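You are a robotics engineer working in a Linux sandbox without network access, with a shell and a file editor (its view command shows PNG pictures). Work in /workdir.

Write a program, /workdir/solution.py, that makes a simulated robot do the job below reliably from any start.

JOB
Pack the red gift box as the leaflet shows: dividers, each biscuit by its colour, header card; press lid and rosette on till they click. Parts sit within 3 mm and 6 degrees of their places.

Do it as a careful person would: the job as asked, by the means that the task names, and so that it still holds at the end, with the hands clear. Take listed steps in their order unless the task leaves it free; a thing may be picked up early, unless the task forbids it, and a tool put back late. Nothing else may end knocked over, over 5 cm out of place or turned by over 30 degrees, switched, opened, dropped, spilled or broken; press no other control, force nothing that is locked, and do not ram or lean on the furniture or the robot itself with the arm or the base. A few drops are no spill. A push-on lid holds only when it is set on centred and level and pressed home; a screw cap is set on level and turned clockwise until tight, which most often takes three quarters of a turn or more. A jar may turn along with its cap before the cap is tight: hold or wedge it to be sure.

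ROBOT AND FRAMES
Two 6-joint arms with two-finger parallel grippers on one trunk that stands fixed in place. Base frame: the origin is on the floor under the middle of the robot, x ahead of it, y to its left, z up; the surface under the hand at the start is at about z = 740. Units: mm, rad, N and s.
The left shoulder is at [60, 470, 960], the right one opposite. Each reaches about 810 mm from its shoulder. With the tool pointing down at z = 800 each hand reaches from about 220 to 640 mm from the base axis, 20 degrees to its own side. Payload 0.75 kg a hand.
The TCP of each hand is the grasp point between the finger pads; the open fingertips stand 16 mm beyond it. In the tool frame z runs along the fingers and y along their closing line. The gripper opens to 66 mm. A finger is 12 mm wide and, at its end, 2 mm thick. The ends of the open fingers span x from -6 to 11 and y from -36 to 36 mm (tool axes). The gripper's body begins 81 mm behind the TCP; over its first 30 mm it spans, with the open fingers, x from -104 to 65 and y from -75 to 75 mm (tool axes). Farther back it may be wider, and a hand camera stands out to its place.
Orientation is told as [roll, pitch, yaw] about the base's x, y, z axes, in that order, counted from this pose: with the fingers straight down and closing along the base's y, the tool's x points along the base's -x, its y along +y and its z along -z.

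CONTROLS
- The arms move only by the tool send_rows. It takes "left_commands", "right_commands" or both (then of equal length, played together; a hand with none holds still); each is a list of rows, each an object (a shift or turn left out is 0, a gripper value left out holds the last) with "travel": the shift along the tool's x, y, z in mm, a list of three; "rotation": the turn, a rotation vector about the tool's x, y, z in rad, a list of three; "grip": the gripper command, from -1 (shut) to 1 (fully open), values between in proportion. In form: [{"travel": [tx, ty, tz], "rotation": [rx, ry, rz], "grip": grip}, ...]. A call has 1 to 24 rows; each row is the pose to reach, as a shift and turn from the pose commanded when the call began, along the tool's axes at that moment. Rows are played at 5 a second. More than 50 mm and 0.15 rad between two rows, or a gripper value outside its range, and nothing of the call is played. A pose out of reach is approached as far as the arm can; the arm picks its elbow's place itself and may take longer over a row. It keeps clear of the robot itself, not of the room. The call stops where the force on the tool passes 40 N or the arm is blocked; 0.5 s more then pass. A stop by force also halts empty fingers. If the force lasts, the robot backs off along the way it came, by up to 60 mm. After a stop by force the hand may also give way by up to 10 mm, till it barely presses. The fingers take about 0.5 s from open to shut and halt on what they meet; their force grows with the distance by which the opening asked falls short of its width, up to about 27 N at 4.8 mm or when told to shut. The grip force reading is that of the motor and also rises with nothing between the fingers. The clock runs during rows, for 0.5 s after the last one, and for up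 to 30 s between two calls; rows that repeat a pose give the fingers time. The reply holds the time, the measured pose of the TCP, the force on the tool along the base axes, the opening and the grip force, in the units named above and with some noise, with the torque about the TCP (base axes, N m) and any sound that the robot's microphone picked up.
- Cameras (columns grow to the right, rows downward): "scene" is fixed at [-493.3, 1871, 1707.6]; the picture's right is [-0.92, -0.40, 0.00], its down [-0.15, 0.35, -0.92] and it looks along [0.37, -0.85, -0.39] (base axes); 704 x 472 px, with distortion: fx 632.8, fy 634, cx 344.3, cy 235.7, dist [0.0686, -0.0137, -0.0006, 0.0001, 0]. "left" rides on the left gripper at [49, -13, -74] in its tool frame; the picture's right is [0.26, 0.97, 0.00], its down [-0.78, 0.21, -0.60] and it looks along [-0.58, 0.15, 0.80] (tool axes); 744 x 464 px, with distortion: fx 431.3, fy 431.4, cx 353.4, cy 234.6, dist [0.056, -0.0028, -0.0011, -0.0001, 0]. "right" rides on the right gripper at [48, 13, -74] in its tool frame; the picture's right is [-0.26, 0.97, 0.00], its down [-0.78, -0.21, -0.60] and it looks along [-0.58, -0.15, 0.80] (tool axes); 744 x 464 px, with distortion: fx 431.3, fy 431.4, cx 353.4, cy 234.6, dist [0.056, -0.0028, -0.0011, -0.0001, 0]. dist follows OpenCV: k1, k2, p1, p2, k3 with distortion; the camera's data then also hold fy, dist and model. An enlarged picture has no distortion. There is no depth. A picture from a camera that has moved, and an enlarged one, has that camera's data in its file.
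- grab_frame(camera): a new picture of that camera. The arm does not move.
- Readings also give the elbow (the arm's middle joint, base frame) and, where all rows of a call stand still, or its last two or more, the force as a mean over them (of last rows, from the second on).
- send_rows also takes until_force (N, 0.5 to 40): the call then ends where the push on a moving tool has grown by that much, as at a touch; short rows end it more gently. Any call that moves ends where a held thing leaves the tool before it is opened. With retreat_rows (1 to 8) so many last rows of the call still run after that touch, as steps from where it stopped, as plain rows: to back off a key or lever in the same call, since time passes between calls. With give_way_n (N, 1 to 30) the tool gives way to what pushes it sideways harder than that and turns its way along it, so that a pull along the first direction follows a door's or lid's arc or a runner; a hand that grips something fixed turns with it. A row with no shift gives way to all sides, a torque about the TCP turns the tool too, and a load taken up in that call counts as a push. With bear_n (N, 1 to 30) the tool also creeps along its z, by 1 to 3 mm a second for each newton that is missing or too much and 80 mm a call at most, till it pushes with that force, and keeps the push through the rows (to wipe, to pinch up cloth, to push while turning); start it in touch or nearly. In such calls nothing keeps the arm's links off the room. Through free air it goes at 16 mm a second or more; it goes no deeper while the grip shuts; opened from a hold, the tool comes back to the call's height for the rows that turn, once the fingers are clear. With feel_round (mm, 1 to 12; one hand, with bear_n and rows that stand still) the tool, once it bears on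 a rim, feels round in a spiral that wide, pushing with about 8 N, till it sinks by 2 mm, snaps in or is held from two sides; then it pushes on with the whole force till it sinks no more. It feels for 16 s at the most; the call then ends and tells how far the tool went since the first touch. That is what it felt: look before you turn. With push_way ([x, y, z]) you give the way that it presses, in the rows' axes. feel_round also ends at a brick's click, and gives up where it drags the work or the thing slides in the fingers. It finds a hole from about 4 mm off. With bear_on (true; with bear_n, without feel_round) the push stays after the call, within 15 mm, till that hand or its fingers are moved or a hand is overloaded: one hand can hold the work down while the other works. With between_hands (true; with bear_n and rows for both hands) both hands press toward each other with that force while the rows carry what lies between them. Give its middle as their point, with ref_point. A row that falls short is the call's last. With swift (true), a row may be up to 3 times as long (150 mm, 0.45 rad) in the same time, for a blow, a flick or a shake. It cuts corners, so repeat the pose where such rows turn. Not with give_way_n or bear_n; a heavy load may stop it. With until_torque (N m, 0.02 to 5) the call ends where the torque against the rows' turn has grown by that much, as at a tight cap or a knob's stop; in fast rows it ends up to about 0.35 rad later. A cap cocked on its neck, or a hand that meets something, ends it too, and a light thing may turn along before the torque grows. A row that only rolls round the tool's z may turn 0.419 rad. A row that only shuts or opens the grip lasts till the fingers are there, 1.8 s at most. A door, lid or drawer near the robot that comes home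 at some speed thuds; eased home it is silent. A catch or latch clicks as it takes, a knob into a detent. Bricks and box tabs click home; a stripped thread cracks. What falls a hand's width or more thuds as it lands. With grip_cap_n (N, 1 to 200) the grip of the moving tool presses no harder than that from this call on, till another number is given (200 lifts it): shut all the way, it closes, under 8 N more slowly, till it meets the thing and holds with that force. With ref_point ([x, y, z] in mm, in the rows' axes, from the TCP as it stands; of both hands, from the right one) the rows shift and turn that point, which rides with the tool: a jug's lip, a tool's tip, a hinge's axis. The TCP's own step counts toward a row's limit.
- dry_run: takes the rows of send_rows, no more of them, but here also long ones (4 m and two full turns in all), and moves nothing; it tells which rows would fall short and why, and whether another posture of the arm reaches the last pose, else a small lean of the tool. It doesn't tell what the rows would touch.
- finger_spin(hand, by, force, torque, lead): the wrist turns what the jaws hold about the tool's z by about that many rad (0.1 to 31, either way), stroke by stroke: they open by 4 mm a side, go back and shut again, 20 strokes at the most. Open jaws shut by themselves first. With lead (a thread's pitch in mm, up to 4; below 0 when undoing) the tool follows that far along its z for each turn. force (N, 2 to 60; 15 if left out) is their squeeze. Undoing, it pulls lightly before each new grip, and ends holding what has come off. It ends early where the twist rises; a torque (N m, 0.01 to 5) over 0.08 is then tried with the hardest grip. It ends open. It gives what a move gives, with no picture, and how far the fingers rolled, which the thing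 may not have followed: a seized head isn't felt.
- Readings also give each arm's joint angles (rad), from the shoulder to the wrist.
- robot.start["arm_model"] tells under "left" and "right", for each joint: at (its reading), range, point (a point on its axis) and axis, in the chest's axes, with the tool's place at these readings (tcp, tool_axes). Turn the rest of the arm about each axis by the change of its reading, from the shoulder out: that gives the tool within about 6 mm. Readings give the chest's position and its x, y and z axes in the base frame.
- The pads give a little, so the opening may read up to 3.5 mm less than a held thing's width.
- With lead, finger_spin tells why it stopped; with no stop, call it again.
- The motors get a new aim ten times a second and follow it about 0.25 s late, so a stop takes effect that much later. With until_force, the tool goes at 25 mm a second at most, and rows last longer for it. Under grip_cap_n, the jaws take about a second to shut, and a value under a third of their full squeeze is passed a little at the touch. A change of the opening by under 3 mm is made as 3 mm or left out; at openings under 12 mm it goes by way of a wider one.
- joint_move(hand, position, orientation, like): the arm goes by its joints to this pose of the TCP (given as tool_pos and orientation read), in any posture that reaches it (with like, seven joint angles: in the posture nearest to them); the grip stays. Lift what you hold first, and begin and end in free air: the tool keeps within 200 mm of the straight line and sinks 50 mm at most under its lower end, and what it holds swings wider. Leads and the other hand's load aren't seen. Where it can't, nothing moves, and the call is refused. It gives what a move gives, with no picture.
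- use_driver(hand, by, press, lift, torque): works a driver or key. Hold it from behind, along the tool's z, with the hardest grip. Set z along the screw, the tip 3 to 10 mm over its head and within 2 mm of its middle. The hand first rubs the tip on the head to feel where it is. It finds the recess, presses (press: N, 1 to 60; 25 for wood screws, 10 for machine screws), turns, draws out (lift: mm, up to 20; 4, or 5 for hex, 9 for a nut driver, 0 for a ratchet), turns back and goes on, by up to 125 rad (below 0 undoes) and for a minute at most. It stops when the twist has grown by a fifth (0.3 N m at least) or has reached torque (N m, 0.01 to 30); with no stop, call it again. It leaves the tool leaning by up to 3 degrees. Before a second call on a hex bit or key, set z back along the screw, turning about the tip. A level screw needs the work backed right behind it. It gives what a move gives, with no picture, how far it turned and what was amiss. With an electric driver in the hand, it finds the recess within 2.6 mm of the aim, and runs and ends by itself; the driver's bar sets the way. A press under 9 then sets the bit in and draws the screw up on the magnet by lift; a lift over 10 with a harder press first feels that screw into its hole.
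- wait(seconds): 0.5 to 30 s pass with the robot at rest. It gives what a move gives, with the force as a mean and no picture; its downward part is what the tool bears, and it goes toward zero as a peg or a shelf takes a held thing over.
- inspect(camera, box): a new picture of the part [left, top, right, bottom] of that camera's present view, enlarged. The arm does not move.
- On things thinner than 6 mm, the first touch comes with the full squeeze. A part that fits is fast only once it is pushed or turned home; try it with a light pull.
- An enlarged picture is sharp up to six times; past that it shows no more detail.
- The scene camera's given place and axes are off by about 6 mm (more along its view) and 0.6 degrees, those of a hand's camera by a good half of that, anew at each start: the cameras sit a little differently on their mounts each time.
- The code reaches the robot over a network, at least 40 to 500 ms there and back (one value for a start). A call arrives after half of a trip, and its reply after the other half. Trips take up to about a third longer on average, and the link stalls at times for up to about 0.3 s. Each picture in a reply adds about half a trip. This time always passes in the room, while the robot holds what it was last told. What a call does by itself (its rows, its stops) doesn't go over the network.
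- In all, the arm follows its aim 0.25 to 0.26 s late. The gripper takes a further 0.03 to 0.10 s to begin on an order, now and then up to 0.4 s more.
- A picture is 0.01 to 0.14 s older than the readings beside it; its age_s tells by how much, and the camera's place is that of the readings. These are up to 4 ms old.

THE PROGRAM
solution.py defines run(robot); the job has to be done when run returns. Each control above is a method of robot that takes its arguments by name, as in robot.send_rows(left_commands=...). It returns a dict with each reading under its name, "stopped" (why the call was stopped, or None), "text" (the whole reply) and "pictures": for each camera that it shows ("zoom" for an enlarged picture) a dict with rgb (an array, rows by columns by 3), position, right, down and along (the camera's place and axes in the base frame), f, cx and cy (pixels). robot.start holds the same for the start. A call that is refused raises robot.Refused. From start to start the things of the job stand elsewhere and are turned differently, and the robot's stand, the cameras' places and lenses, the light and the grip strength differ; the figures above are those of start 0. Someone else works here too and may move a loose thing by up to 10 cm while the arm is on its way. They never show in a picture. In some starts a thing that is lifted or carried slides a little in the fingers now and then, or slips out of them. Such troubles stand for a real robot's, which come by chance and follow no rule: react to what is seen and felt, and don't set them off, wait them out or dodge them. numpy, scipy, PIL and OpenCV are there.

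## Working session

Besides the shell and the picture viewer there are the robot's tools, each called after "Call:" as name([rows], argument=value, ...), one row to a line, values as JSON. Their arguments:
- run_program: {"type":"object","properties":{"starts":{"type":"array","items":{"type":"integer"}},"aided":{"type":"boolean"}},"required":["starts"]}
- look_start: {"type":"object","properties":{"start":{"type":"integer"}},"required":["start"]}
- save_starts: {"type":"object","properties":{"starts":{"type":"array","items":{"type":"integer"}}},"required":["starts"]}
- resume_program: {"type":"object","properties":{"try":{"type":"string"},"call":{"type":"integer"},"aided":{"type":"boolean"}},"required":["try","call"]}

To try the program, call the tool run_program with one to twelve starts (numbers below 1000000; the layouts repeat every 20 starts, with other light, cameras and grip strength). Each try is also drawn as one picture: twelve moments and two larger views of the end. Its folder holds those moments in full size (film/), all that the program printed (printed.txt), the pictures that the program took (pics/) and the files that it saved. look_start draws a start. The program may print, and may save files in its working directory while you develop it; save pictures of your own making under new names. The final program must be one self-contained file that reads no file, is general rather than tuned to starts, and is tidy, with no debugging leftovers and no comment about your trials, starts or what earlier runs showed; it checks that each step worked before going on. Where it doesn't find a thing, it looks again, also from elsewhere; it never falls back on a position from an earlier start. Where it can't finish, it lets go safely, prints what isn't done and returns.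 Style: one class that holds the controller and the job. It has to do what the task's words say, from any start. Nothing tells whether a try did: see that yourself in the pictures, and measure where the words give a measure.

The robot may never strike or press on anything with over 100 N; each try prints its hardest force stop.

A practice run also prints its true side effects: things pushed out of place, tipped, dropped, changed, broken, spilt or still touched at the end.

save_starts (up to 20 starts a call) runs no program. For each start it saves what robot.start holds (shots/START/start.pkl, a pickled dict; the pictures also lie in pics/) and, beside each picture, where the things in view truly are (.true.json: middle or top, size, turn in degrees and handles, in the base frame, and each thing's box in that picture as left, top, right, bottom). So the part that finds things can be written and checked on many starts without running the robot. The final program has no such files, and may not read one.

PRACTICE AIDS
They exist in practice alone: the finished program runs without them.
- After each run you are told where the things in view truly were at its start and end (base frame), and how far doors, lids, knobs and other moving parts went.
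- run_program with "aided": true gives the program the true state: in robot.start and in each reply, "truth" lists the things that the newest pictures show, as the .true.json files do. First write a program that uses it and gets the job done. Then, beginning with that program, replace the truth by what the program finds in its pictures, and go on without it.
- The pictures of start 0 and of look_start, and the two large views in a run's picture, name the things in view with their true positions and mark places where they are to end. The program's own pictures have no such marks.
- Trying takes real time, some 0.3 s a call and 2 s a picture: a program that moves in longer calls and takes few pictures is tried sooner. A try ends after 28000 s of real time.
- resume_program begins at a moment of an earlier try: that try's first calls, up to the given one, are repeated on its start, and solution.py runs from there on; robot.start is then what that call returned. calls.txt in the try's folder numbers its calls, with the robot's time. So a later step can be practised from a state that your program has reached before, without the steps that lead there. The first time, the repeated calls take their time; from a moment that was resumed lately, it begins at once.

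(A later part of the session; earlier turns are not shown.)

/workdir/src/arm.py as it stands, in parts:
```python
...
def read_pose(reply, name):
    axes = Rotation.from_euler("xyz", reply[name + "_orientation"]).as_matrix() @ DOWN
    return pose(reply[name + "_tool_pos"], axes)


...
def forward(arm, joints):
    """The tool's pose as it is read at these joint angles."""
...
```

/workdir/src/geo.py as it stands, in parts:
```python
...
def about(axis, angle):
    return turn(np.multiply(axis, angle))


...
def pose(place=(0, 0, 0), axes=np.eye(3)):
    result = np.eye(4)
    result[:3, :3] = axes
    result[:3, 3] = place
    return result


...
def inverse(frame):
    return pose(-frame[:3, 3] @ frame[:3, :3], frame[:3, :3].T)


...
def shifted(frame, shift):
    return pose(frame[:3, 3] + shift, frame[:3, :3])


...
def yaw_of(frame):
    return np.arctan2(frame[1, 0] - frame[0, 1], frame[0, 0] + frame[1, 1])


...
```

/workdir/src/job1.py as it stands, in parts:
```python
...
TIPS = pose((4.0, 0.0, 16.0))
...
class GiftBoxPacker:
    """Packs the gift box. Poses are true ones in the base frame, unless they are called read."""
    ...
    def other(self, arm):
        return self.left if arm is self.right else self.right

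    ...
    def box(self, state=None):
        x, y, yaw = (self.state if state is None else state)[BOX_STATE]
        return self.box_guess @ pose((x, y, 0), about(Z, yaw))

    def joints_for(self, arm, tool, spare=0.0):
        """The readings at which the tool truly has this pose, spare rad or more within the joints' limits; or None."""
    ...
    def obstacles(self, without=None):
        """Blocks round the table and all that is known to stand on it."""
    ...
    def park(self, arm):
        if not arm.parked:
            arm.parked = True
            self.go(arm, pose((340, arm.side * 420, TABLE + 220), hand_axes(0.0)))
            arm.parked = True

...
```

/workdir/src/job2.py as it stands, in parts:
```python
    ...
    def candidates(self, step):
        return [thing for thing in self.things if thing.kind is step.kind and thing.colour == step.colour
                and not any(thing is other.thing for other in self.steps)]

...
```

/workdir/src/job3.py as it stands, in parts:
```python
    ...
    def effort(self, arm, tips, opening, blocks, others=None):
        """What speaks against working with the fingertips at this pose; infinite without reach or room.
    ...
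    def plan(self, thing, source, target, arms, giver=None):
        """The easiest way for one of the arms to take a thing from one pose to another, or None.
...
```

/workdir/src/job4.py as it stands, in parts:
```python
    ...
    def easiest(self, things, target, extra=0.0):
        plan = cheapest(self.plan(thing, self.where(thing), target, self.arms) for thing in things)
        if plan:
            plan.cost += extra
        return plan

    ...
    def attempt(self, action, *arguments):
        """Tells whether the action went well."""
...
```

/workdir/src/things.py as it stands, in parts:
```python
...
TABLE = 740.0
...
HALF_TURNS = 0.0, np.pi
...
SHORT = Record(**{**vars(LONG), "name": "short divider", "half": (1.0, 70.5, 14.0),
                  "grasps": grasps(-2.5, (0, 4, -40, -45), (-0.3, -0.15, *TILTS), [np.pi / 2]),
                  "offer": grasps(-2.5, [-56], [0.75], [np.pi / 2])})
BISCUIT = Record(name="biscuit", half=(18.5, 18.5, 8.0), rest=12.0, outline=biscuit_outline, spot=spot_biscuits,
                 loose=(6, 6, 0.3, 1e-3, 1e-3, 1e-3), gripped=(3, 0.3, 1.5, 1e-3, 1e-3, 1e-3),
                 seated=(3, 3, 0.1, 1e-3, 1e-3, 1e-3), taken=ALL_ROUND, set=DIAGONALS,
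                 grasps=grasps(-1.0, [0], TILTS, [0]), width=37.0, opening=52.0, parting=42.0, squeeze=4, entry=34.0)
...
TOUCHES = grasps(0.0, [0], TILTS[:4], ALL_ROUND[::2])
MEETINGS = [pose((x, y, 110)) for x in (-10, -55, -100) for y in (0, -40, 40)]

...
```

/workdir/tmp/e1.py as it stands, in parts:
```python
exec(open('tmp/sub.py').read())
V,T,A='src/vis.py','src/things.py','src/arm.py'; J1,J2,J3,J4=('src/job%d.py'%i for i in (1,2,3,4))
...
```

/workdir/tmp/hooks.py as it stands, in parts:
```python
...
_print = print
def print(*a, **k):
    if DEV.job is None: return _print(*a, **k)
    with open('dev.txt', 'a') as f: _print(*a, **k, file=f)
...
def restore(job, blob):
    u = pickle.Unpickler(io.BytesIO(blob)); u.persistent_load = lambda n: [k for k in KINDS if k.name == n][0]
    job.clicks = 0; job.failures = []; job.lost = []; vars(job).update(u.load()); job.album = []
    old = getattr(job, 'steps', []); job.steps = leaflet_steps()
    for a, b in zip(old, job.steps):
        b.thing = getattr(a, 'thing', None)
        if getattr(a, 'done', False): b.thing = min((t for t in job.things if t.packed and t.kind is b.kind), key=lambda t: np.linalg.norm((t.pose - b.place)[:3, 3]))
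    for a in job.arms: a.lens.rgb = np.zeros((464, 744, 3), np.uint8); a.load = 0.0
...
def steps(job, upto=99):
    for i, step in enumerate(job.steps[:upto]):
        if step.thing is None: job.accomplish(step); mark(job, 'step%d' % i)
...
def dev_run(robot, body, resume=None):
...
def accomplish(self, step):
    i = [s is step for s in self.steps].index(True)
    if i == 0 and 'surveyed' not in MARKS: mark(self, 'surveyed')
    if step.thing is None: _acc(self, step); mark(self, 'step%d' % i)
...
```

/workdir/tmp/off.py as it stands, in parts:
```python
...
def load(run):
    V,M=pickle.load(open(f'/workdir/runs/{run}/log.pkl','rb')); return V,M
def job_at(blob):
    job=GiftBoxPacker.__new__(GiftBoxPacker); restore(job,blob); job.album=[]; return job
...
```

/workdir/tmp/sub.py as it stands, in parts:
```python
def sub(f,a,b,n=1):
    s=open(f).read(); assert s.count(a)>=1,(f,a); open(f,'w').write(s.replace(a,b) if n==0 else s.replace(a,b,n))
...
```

```bash
cd /workdir; cat tmp/hooks.py tmp/full.py tmp/build.py tmp/rep.py tmp/p1.py tmp/off.py
```

```text
# ======== development hooks
import io, pickle, time, traceback, os, sys
np.set_printoptions(precision=2, suppress=True, linewidth=200)
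DEV = Record(n=0, calls=0, views=[], job=None, t=0.0, truth=None, quiet=False)
_print = print
def print(*a, **k):
    if DEV.job is None: return _print(*a, **k)
    with open('dev.txt', 'a') as f: _print(*a, **k, file=f)
def draw(view, res=None):
    im = np.clip(view.rgb, 0, 255).astype(np.uint8)[:, :, ::-1].copy()
    for i, (v, outline, placed) in enumerate(res.items if res else []):
        if v is not view: continue
        for e in outline(inverse(placed)[:3, 3]):
            for p in project(v, carry(placed, e.points)):
                if abs(p).max() < 3000: cv2.circle(im, tuple(int(a) for a in p * 8), 6, (255, 255, 0), -1, cv2.LINE_AA, 3)
        for p, e in zip(res.matches[i].pixels, res.errors[i]):
            cv2.circle(im, tuple(int(a) for a in p * 8), 9, (0, 255, 0) if abs(e) < 1.2 else (255, 0, 255), -1, cv2.LINE_AA, 3)
    return im[::-1, ::-1]
_fit = fit
def fit(*a, **k):
    r = _fit(*a, **k)
    vs = []
    for v, _, _ in r.items:
        if not any(v is w for w in vs): vs.append(v)
    f = sys._getframe(1); who = f.f_code.co_name + '<' + f.f_back.f_code.co_name
    if DEV.job is not None:
        for v in vs: cv2.imwrite('fit_%03d.jpg' % v.n, draw(v, r), [1, 85])
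    DEV.fit = 'v%s %d/%d rest %d/%d s%.0f' % (getattr(vs[0], 'n', -1), r.hits[:len(vs),0].sum(), r.expected[:len(vs),0].sum(), r.hits[len(vs):,0].sum(), r.expected[len(vs):,0].sum(), r.strain) + ' %d%%' % (100*np.min((r.hits[:len(vs)].sum(0)+1.5)/(r.expected[:len(vs)].sum(0)+1e-3)))
    if not DEV.quiet and not who.startswith('sight<') and not who.endswith('overlook'): print('   fit', who, DEV.fit)
    return r
class Spy:
    def __init__(s, robot): s._r = robot; s.start = robot.start; s.Refused = robot.Refused
    def __getattr__(s, name):
        def call(**k):
            r = getattr(s._r, name)(**k); DEV.calls += 1; DEV.t = r.get('t', DEV.t)
            if r.get('truth'): DEV.truth = r['truth']
            DEV.last = r
            if r.get('stopped') or any(w in r['text'].lower() for w in ('sound', 'click', 'thud', 'short', 'hear')): print('   call', DEV.calls, name, 'stopped:', r.get('stopped'), '|', ' '.join(l for l in r['text'].splitlines() if not l.startswith(('left_', 'right_', 'chest', 't:')))[:300])
            return r
        return call
_snap = GiftBoxPacker.snap
def snap(self, arm, *a, **k):
    v = _snap(self, arm, *a, **k); v.n = DEV.n; DEV.n += 1
    if DEV.job is not None:
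        cv2.imwrite('view_%03d.png' % v.n, np.clip(v.rgb / arm.balance, 0, 255).round().astype(np.uint8)[:, :, ::-1])
        DEV.views.append(dict(n=v.n, arm=arm.name, joints=v.joints, gap=v.gap, focal=v.focal, centre=v.centre, balance=arm.balance, camera=v.camera,
                              call=DEV.calls, who=sys._getframe(1).f_code.co_name, truth=DEV.truth, state=dump(self)))
    return v
GiftBoxPacker.snap = snap
def wrap(name, after):
    f = getattr(GiftBoxPacker, name, None)
    if f is None: return
    def g(self, *a, **k):
        c = DEV.calls; r = f(self, *a, **k)
        if DEV.job is not None: after(self, r, DEV.calls - c, *a, **k)
        return r
    setattr(GiftBoxPacker, name, g)
def six(d): return '[%.1f %.1f %.1f | %.1f %.1f %.1f]' % (*d[:3], *np.degrees(d[3:]))
def force(arm): return np.round(DEV.last.get(arm.name + '_ft_force', [0, 0, 0]), 0)
if 1: wrap('settle', lambda s, r, n, arm, goal, *a, **k: print('   settle', n, r, six(difference(s.tool(arm), goal))))
wrap('slide', lambda s, r, n, arm, goal, *a, **k: print('   slide', r, six(difference(s.tool(arm), goal)), force(arm), 'gap %.1f' % arm.gap, 'call', DEV.calls))
wrap('sight', lambda s, r, n, t, *a, **k: print('   sight', r, DEV.fit, 'in box', six(six_of(inverse(s.box()) @ s.where(t))), 'in hand ' + six(difference(t.pose, inverse(DEV.plan.grasp))) if t.arm and hasattr(DEV, 'plan') else ''))
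_pick = GiftBoxPacker.pick
def pick(self, plan):
    DEV.plan = plan; g = plan.grasp
    print('PICK', plan.thing.kind.name, plan.thing.colour, plan.arm.name, 'cost %.1f' % plan.cost, 'at', plan.source[:2, 3], 'MEET' if plan.meeting is not None else '', 'to', plan.place[:3, 3], 'offset', g[1, 3], 'tilt %.2f' % np.arccos(-g[2, 2]), 'call', DEV.calls, 'view', DEV.n)
    return _pick(self, plan)
GiftBoxPacker.pick = pick
def show(job):
    B = inverse(job.box())
    print('box', job.box()[:2, 3], 'leaflet', (B @ job.leaflet)[:2, 3], '%.0f' % np.degrees(yaw_of(B @ job.leaflet)))
    print(' '.join('%s(%.0f %.0f %.0f)' % (t.colour or t.kind.name[:5], *job.where(t)[:2, 3], np.degrees(yaw_of(job.where(t)))) for t in job.things))
def dump(job):
    d = {k: v for k, v in vars(job).items() if k not in ('robot', 'album')}
    lens = [(a.lens.rgb, a.lens.free) for a in job.arms]
    for a in job.arms: a.lens.rgb = a.lens.free = None
    try:
        f = io.BytesIO(); p = pickle.Pickler(f); p.persistent_id = lambda o: o.name if any(o is k for k in KINDS) else None
        p.dump(d); return f.getvalue()
    finally:
        for a, l in zip(job.arms, lens): a.lens.rgb, a.lens.free = l
def restore(job, blob):
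    u = pickle.Unpickler(io.BytesIO(blob)); u.persistent_load = lambda n: [k for k in KINDS if k.name == n][0]
    job.clicks = 0; job.failures = []; job.lost = []; vars(job).update(u.load()); job.album = []
    old = getattr(job, 'steps', []); job.steps = leaflet_steps()
    for a, b in zip(old, job.steps):
        b.thing = getattr(a, 'thing', None)
        if getattr(a, 'done', False): b.thing = min((t for t in job.things if t.packed and t.kind is b.kind), key=lambda t: np.linalg.norm((t.pose - b.place)[:3, 3]))
    for a in job.arms: a.lens.rgb = np.zeros((464, 744, 3), np.uint8); a.load = 0.0
wrap('note', lambda s, r, n, *a: show(s))
wrap('sinks', lambda s, r, n, arm, place, stage: print('   SINKS', stage[0], r, 'height %.1f' % s.height(arm.held, place)))
_close = GiftBoxPacker.close_on
def close_on(self, plan):
    DEV.plan = plan; g = plan.grasp
    if plan.thing.arm: print('TAKE', plan.arm.name, 'cost %.1f' % plan.cost, 'offset', g[1, 3], 'tilt %.2f' % np.arccos(-g[2, 2]), 'call', DEV.calls, 'view', DEV.n)
    return _close(self, plan)
GiftBoxPacker.close_on = close_on
def examined(s, r, n, things):
    for t in things:
        st = min(s.steps, key=lambda st: np.linalg.norm((st.place - t.pose)[:3, 3]) + 99 * (st.kind is not t.kind))
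        print('   EXAM', t.colour or t.kind.name, any(t is u for u in r), six(difference(t.pose, st.place)), true_miss(s, t, st.place))
wrap('examine', examined)
wrap('stroke', lambda s, r, n, t, p, shift: print('   STROKE', t.colour, shift, n))
wrap('press', lambda s, r, n, arm: print('   PRESS', n, force(arm)))
wrap('leave', lambda s, r, n, arm, t, place: print('   LEFT', t.colour or t.kind.name, True, six(difference(t.pose, place)), true_miss(s, t, place)))
def steps(job, upto=99):
    for i, step in enumerate(job.steps[:upto]):
        if step.thing is None: job.accomplish(step); mark(job, 'step%d' % i)
MARKS = {}
def mark(job, name):
    MARKS[name] = (DEV.calls, dump(job)); print('== mark', name, 'call', DEV.calls, 't %.0f' % DEV.t, 'view', DEV.n, 'cpu %.0f' % time.process_time())
def dev_run(robot, body, resume=None):
    if resume:
        job = GiftBoxPacker.__new__(GiftBoxPacker); job.robot = Spy(robot)
        DEV.calls, blob = pickle.load(open('/workdir/runs/%s/log.pkl' % resume[0], 'rb'))[1][resume[1]]; restore(job, blob); DEV.job = job
    else: job = DEV.job = GiftBoxPacker(Spy(robot))
    try: body(job)
    except Exception as e: print(''.join('  %s:%d\n' % (f.name, f.lineno) for f in traceback.extract_tb(e.__traceback__)), repr(e)); _print('EXC', repr(e)[:150])
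    MARKS['end'] = (DEV.calls, dump(job))
    pickle.dump((DEV.views, MARKS), open('log.pkl', 'wb'))
    print('calls', DEV.calls, 'views', DEV.n, 'cpu %.0f' % time.process_time())

def true_box():
    T = DEV.truth or []
    T = T.get('things', T) if isinstance(T, dict) else T
    D = [t for t in T if 'divider' in t['name'] and abs(t['centre'][2] - 758) < 1.5]
    B = DEV.job.box(); E = []
    for t in D:
        p = carry(inverse(B), t['centre'])[:2]
        if np.abs(p).max() > 70: continue
        q = np.array([np.sign(p[0]) * 24, 0] if 'long' in t['name'] else [0, np.round(p[1] / 48) * 48]); E.append(p - q)
    return T, B, (np.mean(E, 0) if len(E) > 2 else None)
def true_miss(job, thing, place):
    T, B, e = true_box()
    C = [carry(inverse(B), t['centre']) - place[:3, 3] for t in T if thing.kind.name in t['name'] and 'centre' in t]
    if e is None or not C: return ''
    c = min(C, key=np.linalg.norm) - np.r_[e, 0]
    return 'TRUE [%.1f %.1f %.1f] %.1f' % (*c, np.linalg.norm(c))
_acc = GiftBoxPacker.accomplish
def accomplish(self, step):
    i = [s is step for s in self.steps].index(True)
    if i == 0 and 'surveyed' not in MARKS: mark(self, 'surveyed')
    if step.thing is None: _acc(self, step); mark(self, 'step%d' % i)
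GiftBoxPacker.accomplish = accomplish
def resumed(job):
    job.prepare = lambda: None
    job.all_found = lambda: True
    job.work()
def run(robot): dev_run(robot, lambda job: job.work())
import sys,glob
parts=['geo','vis','things','arm']+sorted(f[13:-3] for f in glob.glob('/workdir/src/job*.py'))
s=''.join(open(f'/workdir/src/{p}.py').read() for p in parts)
if len(sys.argv)>1:
    s+=open('/workdir/tmp/hooks.py').read()
    for f in sys.argv[1:]:
        s+='\n'+(open(f).read() if f.endswith('.py') else f)+'\n'
compile(s,'solution.py','exec')
open('/workdir/solution.py','w').write(s)
print(len(s.splitlines()),'lines')
import sys,glob,re
for pat in sys.argv[1:]:
  for d in sorted(glob.glob('/workdir/runs/%s*'%pat)):
    try: L=open(d+'/dev.txt').read().splitlines()
    except: continue
    print('##',d.split('/')[-1],L[-1]); o=[]; step=0
    for l in L:
        if l.startswith('== mark step'): step=int(l.split()[2][4:])+1
        if 'LEFT' in l:
            m=re.search(r'LEFT (\w+).*?(True|False) \[(.*?) \|(.*?)\](.*)',l); v=[float(x) for x in m[3].split()]; t=m[5].split()[-1] if m[5].strip() else ''
            o.append('%s%s%.1f%s'%(m[1][:2],':' if m[2]=='True' else '?',sum(x*x for x in v)**.5,'/'+t if t else ''))
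        elif 'SINKS' in l and 'False' in l: o.append('x')
        elif l.startswith(('Trouble','Not done')) or 'Error' in l or 'stopped:' in l and 'heard: snap' not in l: o.append('\n  <%d %s>'%(step,l.strip()[:130]))
        elif l.startswith('box'): o.append('S')
    print(' '.join(o))
exec(open('tmp/off.py').read())
import time
V,M=load('031_start27'); base=M['step1'][1]
for bx,by in ((444,-55),(444,45),(444,-155),(544,-55),(494,-5),(494,-155),(544,-5),(494,-55)):
    job=job_at(base); d=np.array([bx,by,TABLE])-job.box()[:3,3]; job.box_guess=shifted(job.box_guess,d); job.leaflet=shifted(job.leaflet,d)
    for t in job.things:
        if not t.packed: t.pose=shifted(t.pose,d)
    out=[]; t0=time.time()
    for step in job.steps[2:5]:
        direct=job.easiest(job.candidates(step),job.box()@step.place); p=job.choose(step)
        s='direct %s'%(direct and '%.1f'%direct.cost)
        if p and p.meeting is not None:
            src=job.box()@p.meeting; g=job.joints_for(p.arm,src@p.grasp@inverse(TIPS)); q=job.plan(p.thing,src,job.box()@p.place,[job.other(p.arm)],g)
            s+=' meet %.1f %s second %.1f off %d tilt %.2f'%(p.cost,p.meeting[:2,3],q.cost,q.grasp[1,3],np.arccos(-q.grasp[2,2]))
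        out.append(s)
    print(bx,by,' | '.join(out),'%.0fs'%(time.time()-t0))
# offline helpers: load a dev run
import subprocess,glob,json
_p=['geo','vis','things','arm']+sorted(f[13:-3] for f in glob.glob('/workdir/src/job*.py'))
exec(compile(''.join(open(f'/workdir/src/{p}.py').read() for p in _p)+open('/workdir/tmp/hooks.py').read(),'lib','exec'))
_d=open('/workdir/tmp/dev.py').read()
exec(_d[_d.index('def sheet'):_d.index('def views_of')]); exec(_d[_d.index('def ortho'):_d.index('def box_model')])
def load(run):
    V,M=pickle.load(open(f'/workdir/runs/{run}/log.pkl','rb')); return V,M
def job_at(blob):
    job=GiftBoxPacker.__new__(GiftBoxPacker); restore(job,blob); job.album=[]; return job
def get_view(run,d,job):
    rgb=cv2.imread(f'/workdir/runs/{run}/view_%03d.png'%d['n'])[:,:,::-1].astype(np.float32)*np.float32(d['balance']); rgb=np.minimum(rgb,np.float32(255*min(d['balance'])))
    v=Record(rgb=rgb,free=free_of_robot(rgb),focal=d['focal'],centre=d['centre'],arm=getattr(job,d['arm']),joints=d['joints'],gap=d['gap'],n=d['n'],camera=d['camera'])
    return v
def move_to(job,v):
    r={}
    for a in job.arms:
        T=forward(a,v.joints if a is v.arm else a.joints); r[a.name+'_tool_pos']=T[:3,3]; r[a.name+'_orientation']=Rotation.from_matrix(T[:3,:3]@DOWN).as_euler('xyz'); r[a.name+'_ft_force']=[0,0,0]; r[a.name+'_finger_gap']=v.gap if a is v.arm else a.gap
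    job.take(r); v.camera=job.camera(v)
def album(run,first=4):
    V,M=load(run); job=job_at(V[4]['state']); out=[]; seen={'left':0,'right':0}; q=DEV.quiet; DEV.quiet=True
    for d in V[4:]:
        v=get_view(run,d,job); move_to(job,v)
        if d['n']==4: job.box_guess=spot_box([v])[0]
        seen[d['arm']]+=job.sight_box(v,(25,16,10,6,3,1.5,1) if seen[d['arm']]<3 else (12,8,4,2,1)); v.camera=job.camera(v); out.append(v)
    st=job.state.copy()
    for a in job.arms: st[a.flex]=0
    for v in out: v.camera=job.camera(v,st)
    DEV.quiet=q
    return job,[v for v in out if v.n>=first],V
def up(im): return np.clip(im,0,255).astype(np.uint8).transpose(1,0,2)[::-1,::-1,::-1].copy()
```

```bash
cd /workdir; cat > tmp/p2.py <<'E'
exec(open('tmp/off.py').read())
import time
V,M=load('031_start27'); base=M['step1'][1]
for bx,by in ((444,45),(494,-5),(544,-5)):
    job=job_at(base); d=np.array([bx,by,TABLE])-job.box()[:3,3]; job.box_guess=shifted(job.box_guess,d); job.leaflet=shifted(job.leaflet,d)
    for t in job.things:
        if not t.packed: t.pose=shifted(t.pose,d)
    step=job.steps[2]; things=job.candidates(step)
    print(bx,by,'yaw',np.degrees(yaw_of(job.box())),[ (t.pose[:2,3].round(),np.degrees(yaw_of(t.pose)).round()) for t in things])
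    res=[]
    for x,y,z,yaw in itertools.product((-55,-100,-145),(-40,0,40,80,120),(110,),(0,0.4,-0.4,0.8,-0.8)):
        stop=job.box()@pose((x,y,z),about(Z,yaw))
        first=job.easiest(things,stop)
        if first is None: continue
        source=job.box()@first.place
        g=job.joints_for(first.arm,source@first.grasp@inverse(TIPS))
        q=job.plan(first.thing,source,job.box()@step.place,[job.other(first.arm)],g)
        if q is None: continue
        res.append((max(first.cost-SHORT.offer[0][1],q.cost),x,y,z,yaw,first.arm.name,first.cost,q.cost,q.grasp[1,3],np.arccos(-q.grasp[2,2])))
    for r in sorted(res)[:6]: print('  %.1f (%d %d %d %.1f) %s first %.1f second %.1f off %d tilt %.2f'%r)
    # cost of the target alone
    best=[]
    for arm in job.arms:
      for grasp,c in SHORT.grasps:
        e=min(job.effort(arm,job.box()@step.place@pose(axes=about(Z,y))@grasp,13,job.obstacles()) for y in HALF_TURNS)
        best.append((c+e,arm.name,grasp[1,3],np.arccos(-grasp[2,2])))
    print('  target alone',[('%.1f %s %d %.2f'%b) for b in sorted(best)[:4]])
E
time python tmp/p2.py
```

```text
444 45 yaw 0.6002977811314704 [(array([ 275., -199.]), np.float64(0.0)), (array([ 339., -199.]), np.float64(1.0)), (array([ 307., -210.]), np.float64(1.0))]
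  3.7 (-145 -40 110 0.8) right first 6.1 second 3.5 off -40 tilt 0.45
  3.7 (-145 40 110 0.4) right first 6.0 second 3.7 off -45 tilt 0.45
  3.8 (-145 0 110 0.4) right first 6.1 second 3.7 off -45 tilt 0.45
  3.8 (-145 0 110 0.8) right first 6.1 second 3.5 off -40 tilt 0.45
  3.8 (-100 -40 110 0.4) right first 6.1 second 3.8 off -45 tilt 0.45
  3.8 (-100 0 110 0.4) right first 6.0 second 3.8 off -45 tilt 0.45
  target alone ['0.9 left 0 0.00', '0.9 left 4 0.15', '0.9 left 0 0.15', '1.0 left 4 0.00']
494 -5 yaw 0.6002977811314704 [(array([ 325., -249.]), np.float64(0.0)), (array([ 389., -249.]), np.float64(1.0)), (array([ 357., -260.]), np.float64(1.0))]
  3.5 (-145 -40 110 0.8) right first 5.8 second 3.4 off -40 tilt 0.45
  3.6 (-145 0 110 0.8) right first 5.9 second 3.4 off -40 tilt 0.45
  3.7 (-100 -40 110 0.8) right first 6.0 second 3.5 off -40 tilt 0.45
  3.7 (-145 0 110 0.4) right first 5.8 second 3.7 off -45 tilt 0.45
  3.8 (-145 40 110 0.4) right first 5.8 second 3.8 off -45 tilt 0.45
  3.8 (-145 -40 110 0.4) right first 5.9 second 3.8 off -45 tilt 0.45
  target alone ['1.6 left -45 0.15', '1.7 left 4 0.30', '1.7 left -40 0.15', '1.7 left -40 0.30']
544 -5 yaw 0.6002977811314704 [(array([ 375., -249.]), np.float64(0.0)), (array([ 439., -249.]), np.float64(1.0)), (array([ 407., -260.]), np.float64(1.0))]
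  3.9 (-145 -40 110 0.8) right first 6.2 second 3.6 off -40 tilt 0.45
  4.0 (-145 0 110 0.4) right first 5.9 second 4.0 off -45 tilt 0.45
  4.0 (-145 -40 110 0.4) right first 5.9 second 4.0 off -45 tilt 0.45
  4.0 (-145 40 110 0.4) right first 5.9 second 4.0 off -45 tilt 0.45
  4.1 (-145 80 110 0.4) right first 6.0 second 4.1 off -45 tilt 0.45
  4.1 (-145 120 110 0.4) right first 6.4 second 4.1 off -45 tilt 0.45
  target alone ['2.1 left -40 0.30', '2.2 left -45 0.30', '2.6 left -40 0.45', '2.9 left 4 0.45']
real	0m39.925s
user	0m39.810s
sys	0m0.136s
```

```bash
cd /workdir; cat > tmp/e2.py <<'E'
exec(open('tmp/sub.py').read())
sub('things','MEETINGS = [pose((x, y, 110)) for x in (-10, -55, -100) for y in (0, -40, 40)]','MEETINGS = [pose((x, y, 110), about(Z, yaw)) for yaw in (0.75, 0.4, 0.0, -0.4) for x in (-135, -95) for y in (-30, 30)]')
E
cat tmp/sub.py; python tmp/e2.py 2>&1 | tail -2; grep -n "^MEETINGS" src/things.py
cat >> tmp/hooks.py <<'E'
def auto(robot, cases):
    def off(case):
        job = GiftBoxPacker.__new__(GiftBoxPacker); restore(job, pickle.load(open('/workdir/runs/%s/log.pkl' % case[0], 'rb'))[1][case[1]][1])
        return sum(np.linalg.norm((forward(a, a.joints) - read_pose(robot.start, a.name))[:3, 3]) for a in job.arms)
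    case = min(cases, key=off); _print(case[:2], 'off %.1f' % off(case))
    dev_run(robot, case[2], case[:2])
def upto(n):
    def body(job):
        for step in job.steps[:n + 1]: job.accomplish(step)
        for arm in job.arms: job.park(arm)
    return body
def nudge(job):
    biscuits = [step for step in job.steps if step.kind is BISCUIT]
    for side in (1, -1): job.attempt(job.centre_biscuits, [each for each in biscuits if side * each.place[1, 3] > 0])
E
cat > tmp/exp.py <<'E'
def run(robot): auto(robot, [('031_start27','step1',upto(4)),('031_start18','step1',upto(4)),('031_start26','step18',upto(19)),('031_start20','step16',nudge),('031_start26','step16',nudge),('031_start3','step16',nudge),('031_start20','step18',upto(19)),('031_start3','step18',upto(19))])
E
python tmp/build.py tmp/exp.py; ls runs | tail -5
```

```text
def sub(f,a,b,n=1):
    s=open(f).read(); assert s.count(a)>=1,(f,a); open(f,'w').write(s.replace(a,b) if n==0 else s.replace(a,b,n))
def cut(f,a,b,new):
    s=open(f).read(); i=s.index(a); j=s.index(b,i+1) if b else len(s); open(f,'w').write(s[:i]+new+s[j:])
  File "<string>", line 2, in sub
FileNotFoundError: [Errno 2] No such file or directory: 'things'
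306:MEETINGS = [pose((x, y, 110)) for x in (-10, -55, -100) for y in (0, -40, 40)]
2027 lines
031_start18
031_start20
031_start26
031_start27
031_start3
```

```bash
cd /workdir; sed -i "s/sub('things'/sub('src\/things.py'/" tmp/e2.py; python tmp/e2.py; grep -n "^MEETINGS" src/things.py; python tmp/build.py tmp/exp.py
```

```text
306:MEETINGS = [pose((x, y, 110), about(Z, yaw)) for yaw in (0.75, 0.4, 0.0, -0.4) for x in (-135, -95) for y in (-30, 30)]
2027 lines
```

Call:
resume_program(try="031_start27", call=179, aided=true)

```text
start 27: the program ran to its end; ended at 571 s after 135 calls; force stops 0; side effects: none; picture: runs/032_start27/film.png
truly, at the start (base frame, mm): long divider middle [414.0, -250.0, 762.0], turned -90.0 degrees; long divider middle [446.0, -250.0, 762.0], turned -90.0 degrees; short divider middle [318.0, -250.0, 762.0], turned -90.0 degrees; short divider middle [350.0, -250.0, 762.0], turned -90.0 degrees; short divider middle [382.0, -250.0, 762.0], turned -90.0 degrees; iced biscuit middle [501.0, 345.0, 752.0], turned -136.0 degrees; iced biscuit middle [440.0, 210.0, 752.0], turned -41.0 degrees; iced biscuit middle [436.0, 276.0, 752.0], turned -24.0 degrees; iced biscuit middle [431.0, 412.0, 752.0], turned 38.0 degrees; iced biscuit middle [506.0, 280.0, 752.0], turned 29.0 degrees; iced biscuit middle [498.0, 411.0, 752.0], turned 166.0 degrees; iced biscuit middle [435.0, 342.0, 752.0], turned -43.0 degrees; iced biscuit middle [569.0, 281.0, 752.0], turned -89.0 degrees; iced biscuit middle [569.0, 346.0, 752.0], turned 130.0 degrees; iced biscuit middle [504.0, 210.0, 752.0], turned -110.0 degrees; iced biscuit middle [572.0, 213.0, 752.0], turned -118.0 degrees
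truly, at the end (base frame, mm): long divider middle [466.0, -5.0, 758.0], turned -90.0 degrees; long divider middle [514.0, -5.0, 758.0], turned -90.0 degrees; short divider middle [491.0, 43.0, 758.0], turned 180.0 degrees; short divider middle [490.0, -53.0, 758.0], turned 180.0 degrees; short divider middle [490.0, -5.0, 758.0], turned 180.0 degrees; iced biscuit middle [501.0, 345.0, 752.0], turned -136.0 degrees; iced biscuit middle [440.0, 210.0, 752.0], turned -41.0 degrees; iced biscuit middle [436.0, 276.0, 752.0], turned -24.0 degrees; iced biscuit middle [431.0, 412.0, 752.0], turned 38.0 degrees; iced biscuit middle [506.0, 280.0, 752.0], turned 29.0 degrees; iced biscuit middle [498.0, 411.0, 752.0], turned 166.0 degrees; iced biscuit middle [435.0, 342.0, 752.0], turned -43.0 degrees; iced biscuit middle [569.0, 281.0, 752.0], turned -89.0 degrees; iced biscuit middle [569.0, 346.0, 752.0], turned 130.0 degrees; iced biscuit middle [504.0, 210.0, 752.0], turned -110.0 degrees; iced biscuit middle [572.0, 213.0, 752.0], turned -118.0 degrees
('031_start27', 'step1') off 0.5
```

```bash
cd /workdir; ls runs | tail -3; cat runs/032*/dev.txt | grep -v settle | cut -c1-170 | head -120
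```

```text
031_start27
031_start3
032_start27
== mark surveyed call 179 t 0 view 0 cpu 1
PICK short divider None right cost 4.5 at [ 324.29 -243.  ] MEET to [ 0. 48. 18.] offset -56.0 tilt 0.75 call 179 view 0
   sight True v0 53/54 rest 0/0 s0 100% in box [-173.0 -241.6 22.0 | -0.0 -0.0 180.0] 
   slide True [-1.3 2.0 -2.0 | 0.3 0.1 -0.3] [ 4.  8. -1.] gap 13.3 call 186
   slide True [-0.0 -0.1 0.4 | -0.1 0.0 -0.2] [-1. -3.  0.] gap 13.3 call 190
   slide True [-0.1 -0.0 -3.6 | 0.0 0.4 0.2] [ 6. 12. -3.] gap 1.6 call 192
   sight True v1 72/82 rest 113/124 s12 89% in box [-135.0 -27.6 108.4 | -0.8 -0.6 43.2] in hand [-2.1 0.0 1.4 | -0.0 1.0 0.0]
   slide True [1.1 0.2 -0.3 | -0.0 -0.7 0.2] [ 7.  6. -1.] gap 1.6 call 201
TAKE left cost 3.2 offset -40.0 tilt 0.45 call 201 view 3
   sight True v3 42/43 rest 260/313 s6 101% in box [-135.0 -31.5 109.2 | 0.6 0.2 -136.9] in hand [-7.6 0.1 22.7 | -102.5 0.0 -147.9]
   slide True [-0.1 0.1 0.8 | -0.0 -0.0 0.2] [-1.  4.  0.] gap 13.3 call 206
   slide True [0.5 -0.4 0.4 | 0.1 -0.1 -0.1] [ 2. -6.  0.] gap 13.3 call 207
   slide True [1.2 -2.6 -1.3 | -0.4 -0.1 0.1] [-6. -3. -3.] gap 26.5 call 210
   sight True v4 89/101 rest 220/286 s8 87% in box [-0.5 48.9 65.2 | -0.3 0.0 -90.2] in hand [1.2 -0.0 -0.1 | 0.0 0.4 0.0]
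   slide True [0.6 0.2 1.6 | -0.1 -0.0 0.1] [ 2. -2.  0.] gap 1.6 call 218
   sight True v6 101/110 rest 172/256 s9 92% in box [0.4 48.3 56.0 | -0.1 -0.1 -89.9] in hand [1.4 -0.0 -0.2 | 0.1 0.3 -0.0]
   slide True [-1.7 2.1 -2.2 | 0.3 0.5 0.2] [-5.  9. -1.] gap 1.6 call 221
   sight True v8 72/101 rest 147/214 s6 69% in box [-1.3 50.2 44.5 | -0.4 1.3 -89.9] in hand [1.6 -0.1 0.1 | -0.1 1.0 0.1]
   SINKS 29 True height 27.9
   slide True [-0.6 1.5 -3.3 | 0.3 0.4 0.0] [-3.  3. -1.] gap 1.6 call 225
   sight True v10 93/93 rest 120/159 s5 101% in box [-0.6 49.0 35.2 | 0.1 -0.4 -90.2] in hand [1.3 -0.2 -0.5 | 0.4 0.4 -0.0]
   SINKS 20 True height 17.5
   slide True [1.4 -0.8 1.0 | -0.2 -0.4 -0.1] [ 2. -4. -1.] gap 1.6 call 228
   sight True v12 30/32 rest 122/156 s11 98% in box [0.4 47.2 20.1 | -0.3 0.1 -90.0] in hand [1.4 -0.3 -0.4 | 0.3 1.2 -0.1]
   SINKS 0 True height 2.5
   slide True [-0.6 0.0 -6.1 | 0.4 0.5 0.1] [-1.  2. -3.] gap 13.7 call 232
   sight True v14 54/54 rest 241/270 s4 102% in box [-0.0 47.9 17.9 | -0.0 0.2 -90.0] 
   LEFT short divider True [-0.0 -0.1 -0.1 | 0.1 0.1 -0.0] TRUE [1.1 -0.7 0.0] 1.3
== mark step2 call 235 t 427 view 16 cpu 13
PICK short divider None right cost 3.4 at [ 387.83 -243.76]  to [ 0.  0. 18.] offset -40.0 tilt 0.30 call 235 view 16
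   sight True v16 45/53 rest 165/196 s3 87% in box [-109.1 -242.1 22.0 | -0.0 -0.0 0.3] 
   slide True [-0.0 1.2 -0.2 | 0.1 0.1 -0.1] [ 1.  1. -3.] gap 13.3 call 240
   slide True [1.0 -0.0 -0.1 | 0.2 0.1 0.0] [ 6.  3. -2.] gap 13.3 call 242
   slide True [0.2 -0.8 -0.7 | 0.0 0.1 -0.2] [-0. -0.  0.] gap 1.6 call 245
   sight True v17 84/92 rest 302/332 s11 91% in box [-4.4 -1.9 60.3 | -0.3 0.2 -89.8] in hand [2.5 0.1 0.8 | -0.1 -0.1 -0.0]
   slide True [1.9 1.9 7.6 | 0.4 -0.2 -0.4] [-13. -17.   1.] gap 1.6 call 252
   sight True v19 91/96 rest 298/332 s3 95% in box [-0.6 0.0 56.2 | -0.7 0.1 -90.1] in hand [2.7 0.0 0.8 | -0.1 -0.2 -0.0]
   slide True [-0.1 0.1 -0.8 | -0.0 0.1 -0.1] [ -8. -13.  -1.] gap 1.6 call 257
   sight True v21 92/92 rest 284/316 s1 101% in box [-0.2 0.0 46.3 | -0.2 0.0 -90.0] in hand [2.7 -0.0 0.8 | -0.1 -0.2 -0.1]
   SINKS 29 True height 28.5
   slide True [-0.4 0.6 -0.1 | 0.0 0.3 -0.1] [ 0.  0. -0.] gap 1.6 call 260
   sight True v23 86/86 rest 209/297 s20 101% in box [-0.1 0.7 38.4 | -0.3 0.2 -90.3] in hand [2.3 -0.5 0.4 | 0.4 -0.1 -0.1]
   SINKS 20 True height 20.8
   slide True [-0.3 0.0 1.3 | 0.1 -0.0 -0.2] [ 1.  0. -0.] gap 1.6 call 263
   sight True v25 33/33 rest 172/264 s8 104% in box [-0.1 -0.6 19.3 | -0.2 0.1 -90.2] in hand [2.3 -0.4 0.2 | 0.4 0.1 -0.0]
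   SINKS 0 True height 1.5
   slide True [-0.8 -0.0 -4.7 | -0.2 0.3 -0.2] [ 7.  9. -2.] gap 12.5 call 267
   sight True v27 59/59 rest 307/385 s4 102% in box [-0.0 -0.3 18.0 | 0.4 0.6 -90.2] 
   LEFT short divider True [-0.0 -0.3 0.0 | 0.6 0.1 -0.2] TRUE [-0.4 0.0 0.0] 0.4
== mark step3 call 270 t 493 view 29 cpu 20
PICK short divider None right cost 2.2 at [ 355.52 -254.28]  to [ -0. -48.  18.] offset -45.0 tilt 0.15 call 270 view 29
   sight True v29 39/46 rest 29/35 s1 88% in box [-141.1 -252.4 22.0 | 0.0 0.0 0.2] 
   slide True [-1.4 -0.3 -2.7 | -0.3 0.6 -0.3] [-5. -2. -3.] gap 13.3 call 276
   slide True [-0.9 -0.1 -1.9 | -0.3 0.2 0.2] [-0.  1. -2.] gap 13.3 call 278
   slide True [-1.9 -0.8 0.9 | -0.1 0.1 0.1] [-1. -0. -0.] gap 1.6 call 285
   sight True v30 105/109 rest 219/289 s11 97% in box [6.9 -50.4 63.9 | -0.0 0.1 -90.3] in hand [-8.1 -0.1 2.0 | -0.1 0.1 -0.0]
   slide True [-1.9 -1.8 -3.3 | -0.2 0.2 -0.1] [10. 12. -2.] gap 1.6 call 291
   sight True v32 98/103 rest 215/240 s6 96% in box [-0.9 -48.8 53.4 | 0.2 0.0 -90.2] in hand [-8.4 0.0 2.1 | -0.1 0.1 -0.0]
   slide True [-0.6 -0.2 1.5 | 0.0 0.4 -0.2] [ -6. -10.  -1.] gap 1.6 call 297
   sight True v34 95/101 rest 208/229 s4 91% in box [-0.8 -48.4 48.7 | 0.1 0.4 -90.0] in hand [-8.3 0.2 1.9 | -0.4 -0.1 -0.2]
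   SINKS 29 True height 30.9
   slide True [-0.9 -1.4 -0.6 | -0.1 0.1 -0.0] [ 4.  5. -1.] gap 1.6 call 302
   sight True v36 86/90 rest 180/217 s7 91% in box [0.1 -49.1 37.3 | -0.2 0.1 -89.8] in hand [-8.6 0.0 1.9 | -0.3 0.1 -0.1]
   SINKS 20 True height 19.5
   slide True [-0.6 0.4 0.7 | 0.0 0.0 -0.1] [ 7.  8. -2.] gap 1.6 call 305
   sight True v38 30/30 rest 166/205 s8 104% in box [-0.2 -48.1 18.8 | -0.2 0.1 -90.4] in hand [-8.6 0.0 2.1 | -0.3 0.1 -0.1]
   SINKS 0 True height 1.0
   slide True [-1.3 -1.0 -1.7 | -0.0 0.1 0.2] [10. 12. -2.] gap 12.5 call 309
   sight True v40 72/72 rest 288/330 s5 102% in box [-0.0 -48.1 18.2 | 0.1 0.3 -90.3] 
   LEFT short divider True [-0.0 -0.1 0.2 | 0.3 0.1 -0.3] TRUE [-0.6 0.0 0.0] 0.6
== mark step4 call 312 t 560 view 42 cpu 25
calls 314 views 42 cpu 25
```

Call:
resume_program(try="031_start20", call=711, aided=true)

```text
start 20: the program ran to its end; ended at 1755 s after 186 calls; force stops 1, the hardest at 40 N; side effects: none; picture: runs/033_start20/film.png
truly, at the start (base frame, mm): long divider middle [364.0, -300.0, 762.0], turned -90.0 degrees; long divider middle [396.0, -300.0, 762.0], turned -90.0 degrees; short divider middle [268.0, -300.0, 762.0], turned -90.0 degrees; short divider middle [300.0, -300.0, 762.0], turned -90.0 degrees; short divider middle [332.0, -300.0, 762.0], turned -90.0 degrees; iced biscuit middle [391.0, 292.0, 752.0], turned -143.0 degrees; iced biscuit middle [314.0, 166.0, 752.0], turned -48.0 degrees; iced biscuit middle [318.0, 232.0, 752.0], turned -31.0 degrees; iced biscuit middle [331.0, 367.0, 752.0], turned 30.0 degrees; iced biscuit middle [387.0, 227.0, 752.0], turned 22.0 degrees; iced biscuit middle [397.0, 358.0, 752.0], turned 159.0 degrees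; iced biscuit middle [325.0, 298.0, 752.0], turned -50.0 degrees; iced biscuit middle [451.0, 220.0, 752.0], turned -97.0 degrees; iced biscuit middle [459.0, 284.0, 752.0], turned 123.0 degrees; iced biscuit middle [377.0, 158.0, 752.0], turned -117.0 degrees; iced biscuit middle [445.0, 152.0, 752.0], turned -125.0 degrees
truly, at the end (base frame, mm): long divider middle [465.0, -53.0, 758.0], turned -90.0 degrees; long divider middle [417.0, -54.0, 758.0], turned -90.0 degrees; short divider middle [441.0, -102.0, 758.0], turned -177.0 degrees; short divider middle [441.0, -54.0, 758.0], turned -177.0 degrees; short divider middle [441.0, -6.0, 758.0], turned -178.0 degrees; iced biscuit middle [394.0, 18.0, 752.0], turned -158.0 degrees; iced biscuit middle [393.0, -30.0, 752.0], turned -48.0 degrees; iced biscuit middle [489.0, 20.0, 752.0], turned -30.0 degrees; iced biscuit middle [491.0, -31.0, 752.0], turned 120.0 degrees; iced biscuit middle [489.0, -125.0, 752.0], turned -24.0 degrees; iced biscuit middle [441.0, -29.0, 752.0], turned 129.0 degrees; iced biscuit middle [440.0, -76.0, 752.0], turned 59.0 degrees; iced biscuit middle [440.0, -125.0, 752.0], turned -7.0 degrees; iced biscuit middle [392.0, -77.0, 752.0], turned 91.0 degrees; iced biscuit middle [393.0, -125.0, 752.0], turned -28.0 degrees; iced biscuit middle [487.0, -71.0, 752.0], turned -50.0 degrees
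('031_start20', 'step16') off 0.5
```

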